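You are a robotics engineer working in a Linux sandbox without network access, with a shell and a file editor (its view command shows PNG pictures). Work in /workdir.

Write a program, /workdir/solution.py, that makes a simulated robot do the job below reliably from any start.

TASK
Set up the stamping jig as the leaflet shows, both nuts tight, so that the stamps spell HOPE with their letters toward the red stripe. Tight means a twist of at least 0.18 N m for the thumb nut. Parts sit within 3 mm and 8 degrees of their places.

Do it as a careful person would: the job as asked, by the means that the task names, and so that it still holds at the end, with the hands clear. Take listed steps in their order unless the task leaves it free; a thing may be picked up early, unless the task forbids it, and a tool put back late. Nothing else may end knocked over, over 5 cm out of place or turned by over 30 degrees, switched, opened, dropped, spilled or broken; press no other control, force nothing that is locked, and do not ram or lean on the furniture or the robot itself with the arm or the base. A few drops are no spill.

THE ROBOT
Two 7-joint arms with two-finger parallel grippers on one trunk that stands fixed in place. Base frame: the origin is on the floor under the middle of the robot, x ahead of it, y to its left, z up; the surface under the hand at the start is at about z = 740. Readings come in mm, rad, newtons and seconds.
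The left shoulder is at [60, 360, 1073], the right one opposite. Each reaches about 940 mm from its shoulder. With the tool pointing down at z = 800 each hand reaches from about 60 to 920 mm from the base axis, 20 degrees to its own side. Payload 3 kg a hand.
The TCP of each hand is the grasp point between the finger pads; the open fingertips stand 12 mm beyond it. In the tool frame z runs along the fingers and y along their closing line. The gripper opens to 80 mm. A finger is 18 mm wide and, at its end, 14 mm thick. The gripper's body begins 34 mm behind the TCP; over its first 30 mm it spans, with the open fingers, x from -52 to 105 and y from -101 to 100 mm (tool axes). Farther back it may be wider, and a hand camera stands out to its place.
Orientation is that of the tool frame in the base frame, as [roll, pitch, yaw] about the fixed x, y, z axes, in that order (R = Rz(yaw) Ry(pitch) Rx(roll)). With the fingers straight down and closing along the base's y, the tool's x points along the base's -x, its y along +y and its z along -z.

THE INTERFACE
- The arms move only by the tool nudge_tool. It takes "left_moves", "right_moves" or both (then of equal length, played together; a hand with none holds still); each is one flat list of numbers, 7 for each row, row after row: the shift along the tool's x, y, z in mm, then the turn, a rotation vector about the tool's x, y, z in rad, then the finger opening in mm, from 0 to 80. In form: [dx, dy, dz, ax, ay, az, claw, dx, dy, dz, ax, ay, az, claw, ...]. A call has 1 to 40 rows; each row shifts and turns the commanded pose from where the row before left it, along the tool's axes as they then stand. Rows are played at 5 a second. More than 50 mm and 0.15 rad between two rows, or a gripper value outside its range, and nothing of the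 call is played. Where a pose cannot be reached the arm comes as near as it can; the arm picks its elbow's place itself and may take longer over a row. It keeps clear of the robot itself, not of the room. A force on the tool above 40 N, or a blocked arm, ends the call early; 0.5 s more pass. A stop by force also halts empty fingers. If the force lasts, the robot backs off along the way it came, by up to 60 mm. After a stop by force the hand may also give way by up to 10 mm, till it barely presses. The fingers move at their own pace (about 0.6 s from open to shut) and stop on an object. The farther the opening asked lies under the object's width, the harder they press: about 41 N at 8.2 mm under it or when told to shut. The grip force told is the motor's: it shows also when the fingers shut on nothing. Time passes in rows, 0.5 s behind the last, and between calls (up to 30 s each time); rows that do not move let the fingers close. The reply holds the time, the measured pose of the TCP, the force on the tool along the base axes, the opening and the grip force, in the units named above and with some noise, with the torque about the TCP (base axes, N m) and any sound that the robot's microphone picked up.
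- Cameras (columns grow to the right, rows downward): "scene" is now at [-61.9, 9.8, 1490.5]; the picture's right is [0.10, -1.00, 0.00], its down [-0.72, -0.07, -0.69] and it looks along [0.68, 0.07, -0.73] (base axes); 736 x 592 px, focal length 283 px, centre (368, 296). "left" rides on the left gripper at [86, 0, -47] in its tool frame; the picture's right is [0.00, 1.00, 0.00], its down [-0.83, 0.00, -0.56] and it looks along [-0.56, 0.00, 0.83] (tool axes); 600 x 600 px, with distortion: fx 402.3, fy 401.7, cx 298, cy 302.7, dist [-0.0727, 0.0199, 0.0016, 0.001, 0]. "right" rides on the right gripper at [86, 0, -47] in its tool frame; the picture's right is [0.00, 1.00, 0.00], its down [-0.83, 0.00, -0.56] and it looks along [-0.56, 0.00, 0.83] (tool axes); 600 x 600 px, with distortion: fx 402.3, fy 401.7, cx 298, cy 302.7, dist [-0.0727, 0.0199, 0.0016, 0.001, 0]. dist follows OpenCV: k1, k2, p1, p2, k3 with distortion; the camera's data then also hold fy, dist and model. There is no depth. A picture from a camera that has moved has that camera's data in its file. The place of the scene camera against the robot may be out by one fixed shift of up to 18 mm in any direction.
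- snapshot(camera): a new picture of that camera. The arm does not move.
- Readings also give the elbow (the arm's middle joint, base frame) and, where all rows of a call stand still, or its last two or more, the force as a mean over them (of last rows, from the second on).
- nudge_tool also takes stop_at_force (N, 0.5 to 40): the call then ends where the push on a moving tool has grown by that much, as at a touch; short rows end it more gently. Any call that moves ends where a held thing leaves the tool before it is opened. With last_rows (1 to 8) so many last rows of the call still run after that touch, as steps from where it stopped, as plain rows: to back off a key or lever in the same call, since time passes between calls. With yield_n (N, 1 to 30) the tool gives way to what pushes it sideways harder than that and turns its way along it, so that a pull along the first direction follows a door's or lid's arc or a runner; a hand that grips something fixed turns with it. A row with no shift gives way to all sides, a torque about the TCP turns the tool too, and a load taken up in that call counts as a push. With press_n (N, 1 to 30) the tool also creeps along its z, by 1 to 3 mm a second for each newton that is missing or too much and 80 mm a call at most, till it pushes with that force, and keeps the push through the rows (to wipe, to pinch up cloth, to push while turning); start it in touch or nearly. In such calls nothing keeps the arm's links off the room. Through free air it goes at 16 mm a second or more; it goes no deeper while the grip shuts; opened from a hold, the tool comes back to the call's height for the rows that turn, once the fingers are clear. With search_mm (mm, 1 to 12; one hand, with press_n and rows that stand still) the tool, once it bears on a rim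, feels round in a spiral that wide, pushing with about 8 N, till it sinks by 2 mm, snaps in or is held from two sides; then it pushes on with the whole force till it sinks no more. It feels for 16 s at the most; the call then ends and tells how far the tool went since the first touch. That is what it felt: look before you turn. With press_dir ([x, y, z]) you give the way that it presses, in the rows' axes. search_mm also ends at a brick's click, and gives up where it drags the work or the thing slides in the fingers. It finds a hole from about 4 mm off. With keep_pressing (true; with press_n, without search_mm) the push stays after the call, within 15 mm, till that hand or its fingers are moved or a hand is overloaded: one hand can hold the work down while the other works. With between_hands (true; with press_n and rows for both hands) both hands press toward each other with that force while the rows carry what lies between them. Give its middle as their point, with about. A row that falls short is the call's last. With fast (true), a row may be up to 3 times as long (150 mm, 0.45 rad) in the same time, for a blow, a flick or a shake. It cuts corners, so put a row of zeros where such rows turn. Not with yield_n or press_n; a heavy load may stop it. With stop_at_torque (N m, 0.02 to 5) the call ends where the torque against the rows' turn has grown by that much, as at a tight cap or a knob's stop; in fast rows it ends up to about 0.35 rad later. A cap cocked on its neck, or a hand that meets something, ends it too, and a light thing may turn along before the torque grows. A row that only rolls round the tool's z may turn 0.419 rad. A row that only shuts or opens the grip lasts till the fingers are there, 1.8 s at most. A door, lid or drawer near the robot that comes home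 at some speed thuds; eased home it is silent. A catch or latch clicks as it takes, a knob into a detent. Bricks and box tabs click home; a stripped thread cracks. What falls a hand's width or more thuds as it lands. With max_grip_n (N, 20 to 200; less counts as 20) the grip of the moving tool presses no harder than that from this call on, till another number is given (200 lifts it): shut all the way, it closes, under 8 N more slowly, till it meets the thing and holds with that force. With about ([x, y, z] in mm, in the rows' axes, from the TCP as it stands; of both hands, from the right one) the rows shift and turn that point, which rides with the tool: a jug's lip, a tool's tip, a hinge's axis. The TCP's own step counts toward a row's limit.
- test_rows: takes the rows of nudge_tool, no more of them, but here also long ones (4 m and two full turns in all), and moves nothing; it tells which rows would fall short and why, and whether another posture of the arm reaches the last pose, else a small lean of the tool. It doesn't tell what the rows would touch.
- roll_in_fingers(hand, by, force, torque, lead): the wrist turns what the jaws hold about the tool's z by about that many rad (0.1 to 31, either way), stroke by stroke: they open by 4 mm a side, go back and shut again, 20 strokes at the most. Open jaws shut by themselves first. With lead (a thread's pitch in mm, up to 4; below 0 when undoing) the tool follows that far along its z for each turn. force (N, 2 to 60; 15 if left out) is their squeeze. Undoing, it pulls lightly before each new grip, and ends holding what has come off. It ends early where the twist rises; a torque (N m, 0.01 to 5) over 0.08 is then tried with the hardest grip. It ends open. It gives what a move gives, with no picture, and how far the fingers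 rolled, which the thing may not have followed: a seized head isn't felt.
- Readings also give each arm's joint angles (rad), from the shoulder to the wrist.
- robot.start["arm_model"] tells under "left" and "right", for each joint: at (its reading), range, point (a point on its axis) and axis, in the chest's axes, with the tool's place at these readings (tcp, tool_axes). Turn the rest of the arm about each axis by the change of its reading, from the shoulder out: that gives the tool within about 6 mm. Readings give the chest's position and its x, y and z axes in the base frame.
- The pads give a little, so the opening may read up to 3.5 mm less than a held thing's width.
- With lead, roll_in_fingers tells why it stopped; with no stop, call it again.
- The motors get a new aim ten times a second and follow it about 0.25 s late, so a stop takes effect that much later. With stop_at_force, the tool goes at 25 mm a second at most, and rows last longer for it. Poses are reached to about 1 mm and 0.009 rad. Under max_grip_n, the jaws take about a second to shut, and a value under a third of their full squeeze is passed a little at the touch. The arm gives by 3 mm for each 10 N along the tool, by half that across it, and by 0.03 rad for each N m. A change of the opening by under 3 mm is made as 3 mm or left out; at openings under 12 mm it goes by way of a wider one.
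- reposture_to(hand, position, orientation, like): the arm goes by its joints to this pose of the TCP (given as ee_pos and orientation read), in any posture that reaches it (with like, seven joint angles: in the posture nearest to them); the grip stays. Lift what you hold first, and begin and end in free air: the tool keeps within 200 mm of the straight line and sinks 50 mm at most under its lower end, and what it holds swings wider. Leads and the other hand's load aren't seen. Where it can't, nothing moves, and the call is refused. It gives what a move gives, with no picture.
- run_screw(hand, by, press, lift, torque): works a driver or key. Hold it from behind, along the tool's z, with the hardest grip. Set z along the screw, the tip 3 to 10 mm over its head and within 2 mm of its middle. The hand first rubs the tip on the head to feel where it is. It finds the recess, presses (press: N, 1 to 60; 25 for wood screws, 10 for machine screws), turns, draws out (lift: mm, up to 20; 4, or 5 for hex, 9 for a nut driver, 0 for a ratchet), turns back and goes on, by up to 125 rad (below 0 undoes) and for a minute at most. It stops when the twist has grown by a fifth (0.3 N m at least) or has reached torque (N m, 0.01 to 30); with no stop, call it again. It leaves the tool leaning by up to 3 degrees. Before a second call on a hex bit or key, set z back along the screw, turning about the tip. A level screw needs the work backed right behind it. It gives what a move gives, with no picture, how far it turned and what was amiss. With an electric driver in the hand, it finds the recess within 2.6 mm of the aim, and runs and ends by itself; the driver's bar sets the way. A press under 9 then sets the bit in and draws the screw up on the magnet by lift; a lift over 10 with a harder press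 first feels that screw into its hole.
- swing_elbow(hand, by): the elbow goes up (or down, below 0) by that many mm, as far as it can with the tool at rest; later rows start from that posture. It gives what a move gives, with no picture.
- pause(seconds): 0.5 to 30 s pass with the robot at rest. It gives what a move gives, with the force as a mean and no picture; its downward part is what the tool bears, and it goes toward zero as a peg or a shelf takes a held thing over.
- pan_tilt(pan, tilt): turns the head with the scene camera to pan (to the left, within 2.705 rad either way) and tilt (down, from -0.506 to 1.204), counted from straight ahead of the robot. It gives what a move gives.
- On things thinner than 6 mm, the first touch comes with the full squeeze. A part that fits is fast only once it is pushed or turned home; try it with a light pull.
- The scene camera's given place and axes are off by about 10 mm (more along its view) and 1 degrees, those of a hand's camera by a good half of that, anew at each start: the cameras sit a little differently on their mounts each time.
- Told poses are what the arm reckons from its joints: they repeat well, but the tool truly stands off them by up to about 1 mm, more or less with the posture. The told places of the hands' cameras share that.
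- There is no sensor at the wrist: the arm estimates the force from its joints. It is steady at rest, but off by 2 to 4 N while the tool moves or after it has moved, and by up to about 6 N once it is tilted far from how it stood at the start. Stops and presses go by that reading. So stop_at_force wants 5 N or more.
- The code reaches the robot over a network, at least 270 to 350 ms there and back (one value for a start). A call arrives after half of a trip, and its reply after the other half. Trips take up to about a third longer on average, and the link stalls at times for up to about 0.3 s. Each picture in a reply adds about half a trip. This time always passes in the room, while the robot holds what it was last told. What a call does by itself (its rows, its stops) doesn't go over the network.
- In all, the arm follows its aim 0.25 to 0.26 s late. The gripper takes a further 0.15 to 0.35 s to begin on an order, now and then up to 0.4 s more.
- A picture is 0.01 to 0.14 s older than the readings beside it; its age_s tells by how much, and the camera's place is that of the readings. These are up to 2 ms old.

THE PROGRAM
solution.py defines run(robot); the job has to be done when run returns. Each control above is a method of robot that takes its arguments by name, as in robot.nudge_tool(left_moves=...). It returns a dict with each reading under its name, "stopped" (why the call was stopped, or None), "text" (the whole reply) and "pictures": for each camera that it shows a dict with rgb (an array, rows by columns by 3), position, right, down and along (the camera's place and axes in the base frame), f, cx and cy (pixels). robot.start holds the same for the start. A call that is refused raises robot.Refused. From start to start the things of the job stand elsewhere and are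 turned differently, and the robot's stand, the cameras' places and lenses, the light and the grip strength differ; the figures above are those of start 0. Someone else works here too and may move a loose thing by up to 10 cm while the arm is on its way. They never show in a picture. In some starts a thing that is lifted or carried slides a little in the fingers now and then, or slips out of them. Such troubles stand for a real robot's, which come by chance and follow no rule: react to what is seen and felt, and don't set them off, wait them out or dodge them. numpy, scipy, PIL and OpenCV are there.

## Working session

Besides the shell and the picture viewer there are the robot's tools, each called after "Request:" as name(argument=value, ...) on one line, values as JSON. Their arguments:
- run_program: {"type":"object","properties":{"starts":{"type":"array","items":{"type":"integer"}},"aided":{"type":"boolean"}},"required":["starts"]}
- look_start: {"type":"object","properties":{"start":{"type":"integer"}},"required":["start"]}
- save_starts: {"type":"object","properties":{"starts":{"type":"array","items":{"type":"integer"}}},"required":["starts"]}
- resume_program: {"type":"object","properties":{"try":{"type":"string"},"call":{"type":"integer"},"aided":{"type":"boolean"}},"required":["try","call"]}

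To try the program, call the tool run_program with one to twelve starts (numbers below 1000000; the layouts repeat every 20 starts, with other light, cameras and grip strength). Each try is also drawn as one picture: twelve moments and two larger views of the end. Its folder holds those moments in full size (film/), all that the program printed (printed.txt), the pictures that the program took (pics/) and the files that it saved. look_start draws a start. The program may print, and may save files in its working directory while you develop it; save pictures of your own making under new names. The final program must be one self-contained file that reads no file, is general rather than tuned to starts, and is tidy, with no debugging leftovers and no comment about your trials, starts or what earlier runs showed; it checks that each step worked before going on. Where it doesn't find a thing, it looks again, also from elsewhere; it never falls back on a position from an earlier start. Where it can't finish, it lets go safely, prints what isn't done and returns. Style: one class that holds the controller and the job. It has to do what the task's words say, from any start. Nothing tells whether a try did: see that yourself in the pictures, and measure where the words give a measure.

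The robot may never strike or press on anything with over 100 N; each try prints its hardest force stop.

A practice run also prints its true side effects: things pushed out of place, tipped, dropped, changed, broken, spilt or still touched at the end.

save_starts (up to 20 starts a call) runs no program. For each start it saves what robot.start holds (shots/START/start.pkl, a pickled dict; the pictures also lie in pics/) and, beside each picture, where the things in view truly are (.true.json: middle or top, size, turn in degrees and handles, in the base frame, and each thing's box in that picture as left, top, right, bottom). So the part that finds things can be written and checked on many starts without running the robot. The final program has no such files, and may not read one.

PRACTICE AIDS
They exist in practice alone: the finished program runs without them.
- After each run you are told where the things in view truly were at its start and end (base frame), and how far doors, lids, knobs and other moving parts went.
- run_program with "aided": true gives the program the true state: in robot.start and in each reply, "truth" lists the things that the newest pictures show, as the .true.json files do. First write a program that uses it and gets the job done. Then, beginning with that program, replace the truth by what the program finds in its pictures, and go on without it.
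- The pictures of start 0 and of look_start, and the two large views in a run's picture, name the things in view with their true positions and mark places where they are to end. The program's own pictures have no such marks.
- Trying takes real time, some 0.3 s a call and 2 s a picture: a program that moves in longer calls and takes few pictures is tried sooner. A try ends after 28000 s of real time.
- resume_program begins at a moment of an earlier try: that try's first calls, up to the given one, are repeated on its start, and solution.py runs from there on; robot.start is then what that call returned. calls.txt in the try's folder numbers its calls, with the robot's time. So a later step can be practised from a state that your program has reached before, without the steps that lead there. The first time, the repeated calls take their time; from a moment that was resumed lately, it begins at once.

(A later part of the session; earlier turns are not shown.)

```bash
cd /workdir && wc -l src/*.py && cat build.sh && cat src/final.py && cat src/p1_geom.py
```

```text
   85 src/dev.py
    4 src/final.py
  151 src/motion0.py
  341 src/p1_geom.py
  311 src/p2_models.py
  870 src/p3_job.py
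 1762 total
cd /workdir/src; cat p1_geom.py p2_models.py p3_job.py ${1:-dev.py} > ../solution.py; python -m py_compile ../solution.py


def run(robot):
    StampingJob(robot).run()
"""Sets up the stamping jig: plate, guide, two thumb nuts, then the stamps that spell the word.

Lengths are in mm, angles in rad, and a pose is a 4 x 4 matrix. The jig's frame lies under the
middle of the jig, with x pointing away from the red stripe and z up. The jig can slide on its
board; the board's frame is where the jig's was at first. A part's frame lies in the middle of
its top face, with y along its length.
"""
from itertools import combinations, product
from types import SimpleNamespace

import cv2
import numpy as np
from scipy.ndimage import gaussian_filter1d, maximum_filter
from scipy.spatial.transform import Rotation

QUARTER = np.pi / 2
GAMMA = 2.2
SIDE = {"left": 1, "right": -1}
inverse = np.linalg.inv
length = np.linalg.norm


# ---------------------------------------------------------------- geometry

def shift(x=0.0, y=0.0, z=0.0):
    pose = np.eye(4)
    pose[:3, 3] = x, y, z
    return pose


def turn(x=0.0, y=0.0, z=0.0):
    pose = np.eye(4)
    pose[:3, :3] = cv2.Rodrigues(np.array([x, y, z], float))[0]
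    return pose


def nudged(pose, change):
    """The pose, shifted along and turned about its own axes."""
    return pose @ shift(*change[:3]) @ turn(*change[3:6])


def place(pose):
    return pose[:3, 3]


def apply(pose, points):
    return np.asarray(points, float) @ pose[:3, :3].T + pose[:3, 3]


def twist(pose):
    return Rotation.from_matrix(pose[:3, :3]).as_rotvec()


def heading(pose):
    return np.arctan2(-pose[0, 1], pose[1, 1])


def lean(pose):
    return np.arccos(min(1.0, abs(pose[2, 2])))


def wrap(angle):
    return (angle + np.pi) % (2 * np.pi) - np.pi


def hand_axes(yaw, tilt=0.0, roll=0.0):
    """Fingers down; at yaw 0 the camera is on the robot's side, and a tilt raises the camera."""
    return turn(z=yaw) @ turn(y=tilt) @ turn(x=roll) @ turn(y=np.pi)


def corners(box):
    return np.array(list(product(*box)), float)


def depth_outside(box, points):
    """Distance of points from a box, below zero inside it."""
    low, high = np.transpose(box)
    out = np.maximum(low - points, points - high)
    return length(np.maximum(out, 0), axis=-1) + np.minimum(out.max(-1), 0)


WIRE = np.array([point for point in corners([np.linspace(-1, 1, 21)] * 3) if (abs(point) == 1).sum() > 1])


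def solid(pose, box):
    """A box as the pose of its middle and its half sizes."""
    return pose @ shift(*np.mean(box, 1)), np.ptp(box, axis=1) / 2


def least_gap(pose, movers, obstacles):
    """The least distance, up to 50, between solids that ride on a pose and fixed ones."""
    (poses, halves), (others, sizes) = (map(np.array, zip(*group)) for group in (movers, obstacles))
    between = (inverse(others) @ pose)[:, None] @ poses
    spans = (abs(between[..., :3, :3]) @ halves[..., None])[..., 0] + sizes[:, None]
    bounds, gap = (abs(between[..., :3, 3]) - spans).max(-1), 50.0
    for other, mover in zip(*np.unravel_index(bounds.argsort(None), bounds.shape)):
        if bounds[other, mover] >= gap:
            break
        into = between[other, mover]
        gap = min(gap, depth_outside(np.outer(sizes[other], (-1, 1)), apply(into, WIRE * halves[mover])).min(),
                  depth_outside(np.outer(halves[mover], (-1, 1)), apply(inverse(into), WIRE * sizes[other])).min())
    return gap


# ---------------------------------------------------------------- shapes
# A shape lists points on a thing's edges, each as [point, direction of the edge, normal of its face].

def edge(start, end, normal=(0, 0, 1), pitch=4.0):
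    start, along = np.array(start, float), np.subtract(end, start)
    shares = np.linspace(0, 1, max(2, round(length(along) / pitch)) + 2)[1:-1]
    return np.array([[start + share * along, along / length(along), normal] for share in shares])


def rectangle(x, y, z, half_x, half_y, pitch=4.0):
    ring = [(x + a * half_x, y + b * half_y, z) for a, b in [(1, 1), (-1, 1), (-1, -1), (1, -1), (1, 1)]]
    return np.vstack([edge(start, end, pitch=pitch) for start, end in zip(ring, ring[1:])])


def circle(y, z, radius, count, outward=0.0, upward=1.0):
    angles = np.arange(count) * 2 * np.pi / count
    return np.array([[(radius * c, y + radius * s, z), (-s, c, 0), (outward * c, outward * s, upward)]
                     for c, s in zip(np.cos(angles), np.sin(angles))])


def carried(pose, shape):
    return shape @ pose[:3, :3].T + np.outer((1, 0, 0), place(pose))


# ---------------------------------------------------------------- pictures

def read_picture(picture):
    axes = np.transpose([picture["right"], picture["down"], picture["along"]])
    eye = shift(*picture["position"]) @ turn(*Rotation.from_matrix(axes).as_rotvec())
    lens = np.array([[picture["f"], 0, picture["cx"]], [0, picture.get("fy", picture["f"]), picture["cy"]], [0, 0, 1]])
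    image = cv2.GaussianBlur(picture["rgb"].astype(np.float32) ** GAMMA, (0, 0), 0.7) ** (1 / GAMMA)
    frame = np.pad(np.ones(np.subtract(image.shape[:2], 12), np.uint8), 6)
    return SimpleNamespace(eye=eye, lens=lens, warp=np.array(picture.get("dist", np.zeros(5)), float), image=image,
                           soft=cv2.GaussianBlur(image, (0, 0), 1.0), frame=frame, open=frame)


def to_pixels(view, points):
    """Pixels of points that are given in the camera's frame."""
    flat = points[..., :2] / np.maximum(points[..., 2:], 1)
    x, y = np.moveaxis(np.clip(flat, -1.2, 1.2), -1, 0)
    k1, k2, p1, p2, k3 = view.warp
    r2 = x * x + y * y
    gain = r2 * (k1 + r2 * (k2 + r2 * k3))
    bend = [x * gain + 2 * p1 * x * y + p2 * (r2 + 2 * x * x), y * gain + p1 * (r2 + 2 * y * y) + 2 * p2 * x * y]
    return (flat + np.stack(bend, -1)) * np.diag(view.lens)[:2] + view.lens[:2, 2]


def project(view, points):
    return to_pixels(view, apply(inverse(view.eye), points))


def sample(image, pixels):
    """The image's values at pixels; zero outside it."""
    flat = pixels.reshape(-1, 2).astype(np.float32)
    grid = np.resize(flat, (len(flat) // 1000 + 1, 1000, 2))
    values = cv2.remap(image, grid, None, cv2.INTER_LINEAR).reshape(-1, *image.shape[2:])
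    return values[:len(flat)].reshape(pixels.shape[:-1] + image.shape[2:])


def covered(view, solids, margin):
    """A copy of a view in which solids hide what lies behind them."""
    view = SimpleNamespace(**{**vars(view), "open": view.open.copy()})
    for pose, half in solids:
        points = apply(inverse(view.eye) @ pose, WIRE * half)
        if (points[:, 2] > 10).any():
            hull = cv2.convexHull(to_pixels(view, points[points[:, 2] > 10]).astype(np.int32))
            cv2.fillConvexPoly(view.open, hull, 0)
            cv2.polylines(view.open, [hull], True, 0, 2 * margin + 1)
    return view


def in_view(view, points):
    return sample(view.open, project(view, points)) > 0


def plan_view(view, pose, span_x, span_y, pitch):
    """The picture laid flat on the x-y plane of a pose: points, their colours and which are in view."""
    x, y = np.meshgrid(np.arange(*span_x, pitch), np.arange(*span_y, pitch), indexing="ij")
    points = apply(pose, np.stack([x, y, 0 * x], -1))
    return points, sample(view.image, project(view, points)), in_view(view, points)


def at_height(view, points, z):
    """Where the lines of sight through points meet a level plane."""
    rays = points - place(view.eye)
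    return place(view.eye) + rays * (z - view.eye[2, 3]) / rays[..., 2:]


def warmth(colours):
    return np.log((colours[..., 0] + 10) / (colours[..., 2] + 10))


def tint_match(colours, wanted):
    """How much colours are like a wanted one, whatever their brightness; green and blue may also be paled by glare."""
    tints, wanted = colours / (length(colours, axis=-1, keepdims=True) + 2), np.divide(wanted, length(wanted))
    shades = [wanted + glare for glare in ((-0.1, 0.0, 0.13, 0.3) if wanted[0] < 0.5 else (0.0,))]
    apart = np.min([length(tints - shade / length(shade), axis=-1) for shade in shades], axis=0)
    return np.exp(-(apart / 0.11) ** 2).astype(np.float32)


def brightness(view):
    return np.percentile(length(view.soft, axis=-1), 75)


def colour_match(view, colour):
    """A picture of how well a view shows a colour that is given in shares of the view's brightness."""
    share = length(view.soft, axis=-1) / length(colour) / brightness(view)
    return tint_match(view.soft, colour) * np.clip(4 * share - 2, 0, 1).astype(np.float32) * view.open


def edge_pixels(view, shapes):
    """Pixels of edge points given in the camera's frame, the directions across them, and which can be seen."""
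    points, along, normals = np.moveaxis(shapes, -2, 0)
    pixels = to_pixels(view, points)
    across = (to_pixels(view, points + 0.1 * along) - pixels)[..., ::-1] * (1, -1)
    across /= length(across, axis=-1, keepdims=True) + 1e-9
    facing = (points * normals).sum(-1) < -0.15 * length(points, axis=-1)
    return pixels, across, facing & (sample(view.open, pixels) > 0)


def find_edges(view, shape, reach):
    """The picture's edges within reach (pixels) of a shape given in the camera's frame."""
    pixels, across, seen = edge_pixels(view, shape)
    steps = np.arange(-reach - 2, reach + 2.01, 0.25)
    lines = pixels[:, None] + steps[:, None] * across[:, None]
    along = across[:, None, ::-1] * (1, -1)
    light = np.mean([sample(view.image, lines + side * along) ** GAMMA for side in (-1, 0, 1)], axis=0)
    slope = 4 * length(gaussian_filter1d(light, 2.5, axis=1, order=1), axis=2)
    level = length(light, axis=2) + 40 ** GAMMA
    peaks = (slope >= np.roll(slope, 1, 1)) & (slope > np.roll(slope, -1, 1)) & (abs(steps) < reach)
    merit = peaks * np.sqrt(slope / level) * np.exp(-0.5 * (steps / reach) ** 2)
    best, index = np.clip(merit.argmax(1), 1, len(steps) - 2), np.arange(len(shape))
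    before, peak, after = (slope[index, best + side] for side in (-1, 0, 1))
    offset = steps[best] + 0.25 * np.clip((before - after) / (2 * (before - 2 * peak + after) - 1e-6), -1, 1)
    weight = seen * merit.any(1) * np.clip((peak / level[index, best] - 0.03) / 0.07, 0, 1)
    return pixels + offset[:, None] * across, across, weight, seen


def fit(shape, views, posing, spread, reaches):
    """Fits a shape to the edges in pictures.

    posing(values) gives the shape's pose in each camera's frame; the values start at zero and are
    expected within spread. Each camera may also stand a little off its told place. Returns the
    values and the share of the edge points in view that were found where they should be.
    """
    def poses(trial):
        offsets = 0.15 * trial[len(spread):].reshape(-1, 3)
        return [shift(*offset) @ pose for offset, pose in zip(offsets, posing(trial[:len(spread)] * spread))]

    def misses(trial):
        drawn = [to_pixels(view, apply(pose, shape[:, 0])) for view, pose in zip(views, poses(trial))]
        return ((np.concatenate(drawn) - pixels) * across).sum(1)

    state = np.zeros(len(spread) + 3 * len(views))
    free = np.eye(len(state))[:len(state) if len(views) > 1 else len(spread)]
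    for reach in reaches:
        found = [find_edges(view, carried(pose, shape), reach) for view, pose in zip(views, poses(state))]
        pixels, across, weight, seen = (np.concatenate(part) for part in zip(*found))
        miss = misses(state)
        slopes = np.transpose([(misses(state + 1e-3 * unit) - miss) / 1e-3 for unit in free]) @ free
        step = np.zeros(len(state))
        for scale in np.geomspace(reach, max(0.5, reach / 4), 8):
            weighted = slopes.T * weight / (1 + ((miss + slopes @ step) / scale) ** 2) / max(1, scale) ** 2
            step = -np.linalg.solve(weighted @ slopes + np.eye(len(state)), weighted @ miss + state)
        state += step
    hits = weight * (abs(misses(state)) < 1.3)
    return state[:len(spread)] * spread, hits.sum() / max(seen.sum(), 0.15 * len(shape))


def refine(shape, views, pose, spread, reaches=(6, 4, 3, 2, 2)):
    """The pose that fits best near a given one, and the share of the edges found."""
    change, found = fit(shape, views, lambda values: [inverse(view.eye) @ nudged(pose, values) for view in views],
                        np.array(spread, float), reaches)
    return nudged(pose, change), found


def edge_merit(shape, views, poses, width):
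    """For each of many poses, how strongly the pictures change across the shape's edges."""
    total, count = 0.0, 0.0
    for view in views:
        local = inverse(view.eye) @ np.asarray(poses)
        shapes = np.einsum("hij,nkj->hnki", local[:, :3, :3], shape)
        shapes[:, :, 0] += local[:, None, :3, 3]
        pixels, across, seen = edge_pixels(view, shapes)
        one, other = (sample(view.soft, pixels + side * width * across) for side in (1, -1))
        contrast = length(one - other, axis=-1) / (length(one + other, axis=-1) / 2 + 60)
        total, count = total + (seen * np.tanh(contrast / 0.2)).sum(1), count + seen.sum(1)
    return total / np.maximum(count, 0.2 * len(shape) * len(views))


def climb(merit, spread, first=400, rounds=8):
    """Looks for the values, within about spread of zero, with the most merit. Returns both."""
    dice = np.random.default_rng(0)
    spread = np.array(spread, float)
    trials = dice.uniform(-1, 1, (first, len(spread))) * spread
    merits = merit(trials)
    for scale in first ** (-1 / len(spread)) * np.geomspace(1, 0.15, rounds):
        best = np.argsort(-merits)[:12]
        fresh = np.repeat(trials[best], 12, 0) + dice.normal(size=(144, len(spread))) * spread * scale
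        trials, merits = np.vstack([trials[best], fresh]), np.concatenate([merits[best], merit(fresh)])
    return trials[merits.argmax()], merits.max()


def slide(merit, pose, spread, first=150, rounds=4):
    """The pose, slid and turned in its own plane within a spread, that has the most merit. Returns both."""
    def moved(values):
        return pose @ shift(*values[:2]) @ turn(z=values[2])

    values, best = climb(lambda trials: merit(np.array([moved(trial) for trial in trials])), spread, first, rounds)
    return moved(values), best


def aligned(shape, view, pose, spread):
    return slide(lambda poses: edge_merit(shape, [view], poses, 2.5), pose, spread)[0]


def painted(patches):
    """Points and their colours on level patches, of which each hides the earlier ones."""
    points, colours = np.zeros((0, 3)), np.zeros((0, 3))
    for (x, y), z, pitch, colour in patches:
        free = depth_outside([x, y], points[:, :2]) > 2
        fresh = corners([np.linspace(low + 3, high - 3, 2 + int((high - low) / step))
                         for (low, high), step in zip((x, y), pitch)] + [[z]])
        points, colours = np.vstack([points[free], fresh]), np.vstack([colours[free], [colour] * len(fresh)])
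    return points, colours


def likeness(view, paint, poses):
    """For each of many poses in the camera's frame, how well the picture's colours follow painted points."""
    pixels = to_pixels(view, paint[0] @ poses[:, :3, :3].transpose(0, 2, 1) + poses[:, None, :3, 3])
    seen = (sample(view.open, pixels) > 0)[..., None]
    count = seen.sum(1, keepdims=True) + 1e-3
    one, other = (seen * (logs - (seen * logs).sum(1, keepdims=True) / count)
                  for logs in (np.log(sample(view.image, pixels) + 15), np.log(paint[1] + 15)))
    one, other = (logs - 0.5 * logs.mean(2, keepdims=True) for logs in (one, other))
    match = (one * other).sum((1, 2)) / np.sqrt((one * one).sum((1, 2)) * (other * other).sum((1, 2)) + 1e-6)
    return match * np.minimum(1, count.ravel() / (0.4 * len(paint[0])))
```

```bash
cd /workdir && cat src/p2_models.py
```

```text
# ---------------------------------------------------------------- the things

STUDS = (60, -60)
SOCKETS = (30, 10, -10, -30)
RACK_SLOTS = (-125, -165, -205, -245)
TABLE_Z, ANVIL_Z, STUD_Z = -9.0, 27.8, 57.0

LABEL = rectangle(-64, 0, 0.1, 8, 55)
STRIPE = np.vstack([edge((-25.8, -79.5, 20), (-25.8, 79.5, 20)),
                    *[edge((-35, y, 20), (-25.8, y, 20), pitch=1.5) for y in (-79.5, 79.5)]])
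ANVIL = rectangle(0, 0, ANVIL_Z, 8.9, 72)
BOARD_MARKS = np.vstack([LABEL, STRIPE, ANVIL, rectangle(30, 0, 0, 110, 280, 16)])
BROWN, BRASS = (60, 35, 22), (0.66, 0.49, 0.05)
JIG_PATCHES = [([(-35, 35), (-85, 85)], 19, (12, 14), (15, 15, 15)), ([(-36, -26), (-80, 80)], 20, (20, 7), (160, 30, 20)),
               ([(-9, 9), (-72, 72)], ANVIL_Z, (20, 10), (110, 110, 110))]
JIG_PAINT = painted([([(-52, 52), (-102, 102)], 0, (14, 14), BROWN), *JIG_PATCHES])
BOARD_PAINT = painted([([(-115, 160), (-315, 315)], TABLE_Z, (22, 30), (150, 120, 70)),
                       ([(-80, 140), (-280, 280)], 0, (30, 30), BROWN),
                       ([(-72, -56), (-55, 55)], 0, (20, 10), (130, 120, 95)), *JIG_PATCHES])
FLOORS = [[(-600, 900), (-900, 900), (-100, TABLE_Z)], [(-80, 140), (-280, 280), (TABLE_Z, 0)]]
BOARD_FITTINGS = [[(50, 80), (-265, -105), (0, 22)], *[[(-37, -13), (y - 6, y + 6), (0, 10)] for y in (145, 235)]]
JIG_BODY = [[(-36, 35), (-85, 85), (0, 20)], [(-9, 9), (-72, 72), (0, ANVIL_Z)],
            *[[(-3, 3), (y - 3, y + 3), (0, STUD_Z)] for y in STUDS]]
RACK_HOLES = [(55, 75), (-265, -105), (21, 22)]

LEAFLET_SLOPE = turn(y=np.radians(-70))
LEAFLET = [(-10, 288), (-218, 218), (-60, 7)]
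LEAFLET_FACE = apply(LEAFLET_SLOPE, corners([(5, 12, 20), np.linspace(-204, 204, 50), [0]]))
LEAFLET_AROUND = np.vstack([corners([(-7, -14), np.linspace(-225, 225, 50), [0]]),
                            corners([(0, 8, 16), (-245, -232, -219, 219, 232, 245), [0]])])

HAND = [solid(np.eye(4), box) for box in [
    [(-19, 19), (-102, 102), (-50, -34)], [(-31, 31), (-102, 102), (-126, -50)], [(-53, -26), (-19, 19), (-85, -42)],
    [(72, 112), (-20, 20), (-84, -38)], [(25, 85), (-12, 12), (-90, -60)], [(-55, 55), (-55, 55), (-300, -126)]]]
FINGER = [[(-9, 9), (0, 14), (-6, 12)], [(-10.5, 10.5), (0, 20), (-20, -6)], [(-10.5, 10.5), (0, 27), (-34, -20)]]
PAD, WRIST, WRIST_OFFSET, WRIST_MIDDLE, FOREARM_REACH = 7.0, 207.0, 88.0, 0.95, 719.0


def fingers(opening, tool=np.eye(4)):
    return [solid(tool @ turn(z=side) @ shift(y=opening / 2), box) for side in (0, np.pi) for box in FINGER]


def square_bar(top, bottom, pitch, half=5.9, end=5.9):
    """The long edges and the lower end of a stretch of a stamp."""
    side = np.vstack([*[edge((-half, y * half, top), (-end, y * end, bottom), (-1, 0, 0), pitch) for y in (-1, 1)],
                      edge((-end, -end, bottom), (-end, end, bottom), (-1, 0, 0), 1.5)])
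    return np.vstack([carried(turn(z=k * QUARTER), side) for k in range(4)])


LETTER_FACE = shift(-6.1, 0, -13.5) @ turn(y=-QUARTER)
STAMP_HEAD = np.vstack([rectangle(0, 0, 0, 5.6, 5.6, 1.5), square_bar(0, -27.8, 2)])
STAMP = np.vstack([STAMP_HEAD, square_bar(-28, -63.8, 4), square_bar(-63.8, -72, 2, end=3.5)])
NUT_BODY = np.vstack([circle(0, 0, 3.38, 20), circle(0, -9.6, 12.85, 32, 1, 0), circle(0, -9.6, 12.85, 32, 0, -1),
                      circle(0, -0.5, 12.85, 32, 0.9, -0.4), circle(0, -14, 8, 24, 0.5, -0.85), circle(0, -14, 3.38, 20, 0, -1)])
ROUND_HOLES = np.vstack([circle(y, 0, 3.45, 16) for y in STUDS])
SQUARE_HOLES = np.vstack([rectangle(0, y, 0, 6.45, 6.45, 2.5) for y in SOCKETS])
# sure: the share of the edges that proves a part is there. keys: the points that must meet their mates.
# way_in: the part's travel from there to its seat. slack: how far above its seat it may be let go.
# probe: the steps, along and across the pads, in which it is tried round its seat.
KINDS = {
    "plate": SimpleNamespace(
        box=[(-13, 13), (-70, 70), (-1.5, 0)], edges=np.vstack([rectangle(0, 0, 0, 13, 70), ROUND_HOLES]), sure=0.55,
        keys=[(0, y, 0) for y in STUDS], way_in=29.5, slack=2.5, probe=(0.8, 0.8)),
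    "guide": SimpleNamespace(
        box=[(-13, 13), (-72, 72), (-20, 0)], edges=np.vstack([rectangle(0, 0, 0, 13, 72), ROUND_HOLES, SQUARE_HOLES]),
        sure=0.55, keys=[(0, y, -20) for y in STUDS], way_in=28.0, slack=2.5, probe=(0.8, 0.8)),
    "nut": SimpleNamespace(
        box=[(-13, 13), (-13, 13), (-14, 0)], edges=np.vstack([circle(0, -0.8, 12.85, 40), NUT_BODY]),
        sure=0.45, keys=[(0, 0, -14)], way_in=2.0, slack=3.5, probe=(1.2, 0.9)),
    "stamp": SimpleNamespace(
        box=[(-6, 6), (-6, 6), (-72, 0)], edges=STAMP_HEAD,
        sure=0.35, keys=[(0, -6, -72), (0, 6, -72)], way_in=22.0, slack=9.0, probe=(3.5, 1.5)),
}
CLOSE_EDGES = {"nut": np.vstack([circle(0, 0, 12.2, 48), NUT_BODY]), "stamp": STAMP}
SEATS = {"plate": shift(z=ANVIL_Z + 1.5), "guide": shift(z=ANVIL_Z + 21.5)}
SOCKET_SEATS = [shift(0, y, ANVIL_Z + 73.5) for y in SOCKETS]
RACK_SEATS = [shift(65, y, 72) for y in RACK_SLOTS]
NUT_SEATS = [shift(0, y, STUD_Z + 12) for y in STUDS]
NUT_HOME_Z, PITCH = ANVIL_Z + 35.5, 1.0

# A way to grasp gives, in the part's frame, the least, the best and the greatest value of what may be chosen:
# the hand's yaw, tilt, roll and spin, the place of the pads' middle (along, height, aside) and the fingers' play.
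ANY_ANGLE, SLIGHT_TILT = (-np.pi, 0, np.pi), (-0.5, 0, 0.5)
FROM_ABOVE = {"plate": dict(tilt=SLIGHT_TILT, along=(-30, 0, 30), height=(-1, -1, 5.5)),
              "guide": dict(tilt=SLIGHT_TILT, along=(-30, 0, 30), height=(-9, -9, -1)),
              "stamp": dict(tilt=SLIGHT_TILT, height=(-13, -13, -8))}
NUT_UPRIGHT = dict(yaw=ANY_ANGLE, height=(-5.5, -5.5, -2))
NUT_ANYHOW = dict(yaw=ANY_ANGLE, tilt=(-1.1, 0, 1.1), roll=(-0.5, 0, 0.5), height=(-5.5, -5.5, 0), aside=(-6, 0, 6))
NUT_TOPPLED = dict(NUT_ANYHOW, tilt=ANY_ANGLE, height=(-12, -5, -2))
# A lying stamp has its y axis up. Taken aslant by its head it can be stood up;
# else it is taken from above, by its sides or by its ends, and moved.
STAMP_ASLANT = dict(facing=-1, tilt=(-0.98, -0.87, -0.8), along=(4, 4.5, 6), height=(-18, -12, -10))
STAMP_LYING = [dict(facing=side, tilt=side * QUARTER + np.array((-0.7, 0, 0.7)), roll=(-0.2, 0, 0.2), spin=(-0.45, 0, 0.45),
                    along=(0, 1, 5), height=(-58, -36, -12)) for side in (1, -1)]
STAMP_LYING += [dict(facing=1, tilt=[QUARTER] * 3, roll=(-0.8, 0, 0.8), spin=[side * QUARTER] * 3, aside=(-6, 0, 6),
                     along=(0, 1, 5.5), height=[-36] * 3) for side in (1, -1)]
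GRASP_COSTS = dict(yaw=0.05, tilt=2, roll=6, spin=5, along=0.05, height=0.06, aside=0.2, play=0.06)


def new_part(kind, pose, found=0.0, letter=None):
    return SimpleNamespace(kind=kind, pose=pose, found=found, letter=letter, seated=False, tight=False, hand=None, grip=None)


def from_above(kind, facings=(1, -1)):
    return [dict(FROM_ABOVE[kind], facing=facing) for facing in facings]


def edges_of(part):
    return STAMP if part.kind == "stamp" and lean(part.pose) > 0.5 else KINDS[part.kind].edges


def levelled(kind, pose):
    """A pose without the slight lean that is only an error of measuring."""
    if lean(pose) > (0.15 if kind == "nut" else 0.06) or kind == "nut" and pose[2, 2] < 0:
        return pose
    return shift(*place(pose)) @ turn(z=0 if kind == "nut" else heading(pose))


def squared(kind, grip):
    """A part's pose in the tool's frame after the closing fingers have centred and squared it."""
    across = grip[1, :3] * ((1, 1, 0) if kind == "nut" else abs(grip[1, :3]) == abs(grip[1, :3]).max())
    swing = np.cross(grip[:3, :3] @ across / length(across), (0, 1, 0))
    grip = shift(z=PAD) @ turn(*swing) @ shift(z=-PAD) @ grip
    return shift(y=-apply(grip, np.mean(KINDS[kind].box, 1))[1]) @ grip


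def on_jig(seat):
    """Seats on the jig are given in its frame, those in the rack in the board's."""
    return abs(seat[1, 3]) < 100


# ---------------------------------------------------------------- finding them

def showing(views, point):
    """The nearest few of the views that show a point."""
    views = [view for view in views if in_view(view, point[None])[0]] or views
    return sorted(views, key=lambda view: length(place(view.eye) - point))[:6]


def looked_at(view, plane):
    """The point of a level plane, in its own frame, that lies in the middle of a picture."""
    return apply(inverse(plane), at_height(view, apply(view.eye, (0, 0, 1)), plane[2, 3]))


def dark_holes(view, plane):
    """Small dark spots in a bright face near a plane: their points on it, and the colour round each."""
    points, colours, seen = plan_view(view, plane @ shift(*looked_at(view, plane)), (-300, 300), (-300, 300), 0.8)
    bright = np.log(cv2.GaussianBlur(colours[..., :2].mean(-1), (0, 0), 1.0) + 10)
    ring = np.round(circle(0, 0, 8, 12)[:, 0, :2]).astype(int)
    depth = np.min([np.roll(bright * seen, step, (0, 1)) for step in ring], axis=0) - bright
    depth = cv2.GaussianBlur(np.maximum(depth, 0) * seen, (0, 0), 1.5)
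    spots = np.argwhere((depth > 0.12) & (depth == maximum_filter(depth, 11)))
    return [(points[i, j].copy(), np.median(colours[tuple(((ring + (i, j)) % bright.shape).T)], axis=0)) for i, j in spots]


def bar_pose(one, other, roll=0.0):
    along = (one - other) / length(one - other)
    return shift(*(one + other) / 2) @ turn(z=np.arctan2(-along[0], along[1])) @ turn(x=np.arcsin(along[2])) @ turn(y=roll)


def guess_bar(kind, view, views, one, other):
    """A plate or guide whose round holes lie on two lines of sight, if the edges speak for one."""
    z = view.eye[2, 3] + (one[2] - view.eye[2, 3]) * (STUDS[0] - STUDS[1]) / length(one - other)

    def pose(values):
        return bar_pose(at_height(view, one, z + values[0] + values[1]), at_height(view, other, z + values[0] - values[1]), values[2])

    edges = KINDS[kind].edges
    if edge_merit(edges, [view], [pose((0, 0, 0))], 2)[0] > 0.45:
        return pose(climb(lambda trials: edge_merit(edges, views, [pose(t) for t in trials], 2), (10, 15, 0.4), 150, 4)[0])


def coloured_spots(views, board, colour):
    """The places on and round the board that show a colour in the most pictures, best first."""
    middles = np.array([looked_at(view, board) for view in views])
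    x, y = (np.arange(middles[:, axis].min() - 230, middles[:, axis].max() + 230, 4) for axis in (0, 1))
    layers = np.array([apply(board, corners([x, y, [z]])) for z in range(-3, 95, 6)])
    votes, count = np.zeros(layers.shape[:2]), np.ones(layers.shape[:2])
    for view in views:
        match = cv2.GaussianBlur(colour_match(view, colour), (0, 0), 4)
        for level, points in enumerate(layers):
            pixels = project(view, points)
            votes[level] += sample(match, pixels)
            count[level] += sample(view.open, pixels)
    share = (votes / count).reshape(-1, len(x), len(y))
    peaks = np.flatnonzero((share > 0.12) & (share == maximum_filter(share, (7, 9, 9))))
    return layers.reshape(-1, 3)[peaks[np.argsort(-share.flat[peaks])]]


def guess_nuts(view, views, hole):
    """The upright and the upturned nut that fit best with their hole on a line of sight."""
    def guess(face):
        def pose(values):
            return shift(*at_height(view, hole, hole[2] + values[0])) @ turn(*values[1:]) @ face

        return pose(climb(lambda trials: edge_merit(KINDS["nut"].edges, views, [pose(t) for t in trials], 1.5),
                          (18, 0.75, 0.75), 300, 5)[0])

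    return [guess(np.eye(4)), guess(turn(x=np.pi) @ shift(z=14))]


def guess_toppled_nuts(views, spot):
    """Nuts that stand on their rim near a brassy spot, facing all ways."""
    def brassy(trials):
        rings = np.vstack([circle(0, 0, radius, 12)[:, 0] for radius in (4, 8, 14, 17)])
        return sum(sample(match, project(view, spot + trials[:, None] + rings @ view.eye[:3, :3].T)) @ np.repeat((1, -1), 24)
                   for view, match in zip(views, matches))

    def guess(yaw):
        def pose(values):
            return shift(*middle + values[:3]) @ turn(z=yaw + values[3]) @ turn(x=QUARTER + values[4]) @ shift(z=5.5)

        return pose(climb(lambda trials: edge_merit(KINDS["nut"].edges, views, [pose(t) for t in trials], 1.5),
                          (3, 3, 4, 0.55, 0.35), 300, 5)[0])

    matches = [cv2.GaussianBlur(colour_match(view, BRASS), (0, 0), 2) for view in views]
    middle = spot + climb(brassy, (12, 12, 16))[0]
    return [guess(yaw) for yaw in np.arange(6) * np.pi / 3]


def guess_stamps(views, head, colour):
    """Lying stamps, y axis up and pointing all ways, whose coloured head is near a point; the three best."""
    def pose(values, yaw):
        return shift(*head + values[:3]) @ turn(z=yaw + values[3]) @ turn(x=QUARTER + values[4]) @ shift(z=14)

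    def merit(trials, yaw):
        poses = [pose(trial, yaw) for trial in trials]
        points = np.array([apply(tried, corners([(-3, 3), [0], (-2, -26, -33, -42)])) for tried in poses])
        match = [sample(image, project(view, points)) @ np.tile((1, 1, -1, -1), 2) / 4 for view, image in zip(views, matches)]
        return edge_merit(STAMP[::3], views, poses, 2) + 0.5 * np.mean(match, axis=0)

    matches = [colour_match(view, colour) for view in views]
    found = {yaw: climb(lambda trials: merit(trials, yaw), (7, 7, 9, 0.45, 0.8), 500, 6) for yaw in np.arange(8) * np.pi / 4}
    return [pose(found[yaw][0], yaw) for yaw in sorted(found, key=lambda yaw: -found[yaw][1])[:3]]


def label_turn(views, stamp, colour):
    """The quarter turn about a stamp's length that brings its label to the front, by the face that lacks its colour."""
    def coloured(face):
        points = apply(face, corners([(-6, -3, 0, 3, 6), (-3, 0, 3), [0]]))
        matches = [tint_match(sample(view.image, project(view, points)), colour).mean() for view in views
                   if (inverse(face) @ view.eye)[2, 3] > 0.25 * length(place(view.eye) - place(face))]
        return np.mean(matches) if matches else 0.45

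    return min((turn(z=k * QUARTER) for k in range(4)), key=lambda spin: coloured(stamp @ spin @ LETTER_FACE))


def guess_leaflet(views, board):
    """The leaflet's foot: where the table's warm colour gives way to pale card."""
    table, pale = apply(board, BOARD_PAINT[0][BOARD_PAINT[0][:, 2] == TABLE_Z]), []
    for view in views:
        wood = np.median(warmth(sample(view.image, project(view, table[in_view(view, table)]))))
        pale.append(np.clip((wood - warmth(view.image)) / 0.25 - 1.3, -1, 1).astype(np.float32) * view.open)
    points = np.vstack([LEAFLET_FACE, LEAFLET_AROUND])
    signs = np.where(np.arange(len(points)) < len(LEAFLET_FACE), 1, -1) / len(points)

    def merit(poses):
        placed = np.array([apply(pose, points) for pose in poses])
        return np.mean([sample(image, project(view, placed)) @ signs for view, image in zip(views, pale)], axis=0)

    pose, best = slide(merit, board @ shift(200, 0, TABLE_Z), (70, 220, 0.3), 1200, 8)
    return pose if best > 0.15 else None


def guess_painted(view, paint, around, spread, trials, least=0.6):
    """The level pose, within a spread round a given one, at which the picture shows a paint; else None."""
    pose, match = slide(lambda poses: likeness(view, paint, inverse(view.eye) @ poses), around, spread, trials, 8)
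    return pose if match > least else None


def hand_eye(views, board):
    """From pictures of the bare jig: how the camera sits off its told place, the board's pose, the share of edges found."""
    def merit(trials):
        boards = np.array([board @ shift(*trial[:2]) @ turn(z=trial[2]) for trial in trials])
        backs = np.array([shift(*-trial[3:]) for trial in trials])
        return sum(likeness(view, BOARD_PAINT, backs @ inverse(view.eye) @ boards) for view in views)

    def solved(values):
        return nudged(shift(*rough[3:]), values), board @ shift(*values[6:9] + (*rough[:2], 0)) @ turn(z=rough[2] + values[9])

    def posing(values):
        offset, pose = solved(values)
        return [inverse(view.eye @ offset) @ pose for view in views]

    rough, _ = climb(merit, (15, 15, 0.04, 12, 12, 20), 300)
    values, found = fit(BOARD_MARKS, views, posing,
                        np.array([6, 6, 6, 0.015, 0.015, 0.015, 10, 10, 3, 0.03]), (10, 8, 6, 4, 3, 2, 2))
    return *solved(values), found


def letter_match(view, stamp, letter):
    """How much the label on a stamp's front looks like a letter."""
    _, colours, _ = plan_view(view, stamp @ LETTER_FACE, (-7, 7), (-4.75, 4.75), 0.25)
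    glyph = cv2.putText(np.zeros((140, 140), np.uint8), letter, (15, 120), cv2.FONT_HERSHEY_SIMPLEX, 4, 255, 12)
    left, top, width, height = cv2.boundingRect(glyph)
    glyph = cv2.resize(glyph[top:top + height, left:left + width], (25, 34), interpolation=cv2.INTER_AREA)
    glyph = cv2.GaussianBlur(np.pad(glyph, 3).astype(np.float32), (0, 0), 1.5)
    return cv2.matchTemplate(-colours[::-1, ::-1].mean(-1), glyph, cv2.TM_CCOEFF_NORMED).max()


def read_letter(view, stamp, letters):
    """The one of some letters that a stamp's front shows, or None."""
    match, letter = max((letter_match(view, stamp, letter), letter) for letter in letters)
    return letter if match > 0.62 else None


def head_colour(view, stamp):
    points = apply(stamp, corners([(-3, 0, 3), (-3, 0, 3), [0]]))
    return np.median(sample(view.soft, project(view, points)), axis=0) / brightness(view)
```

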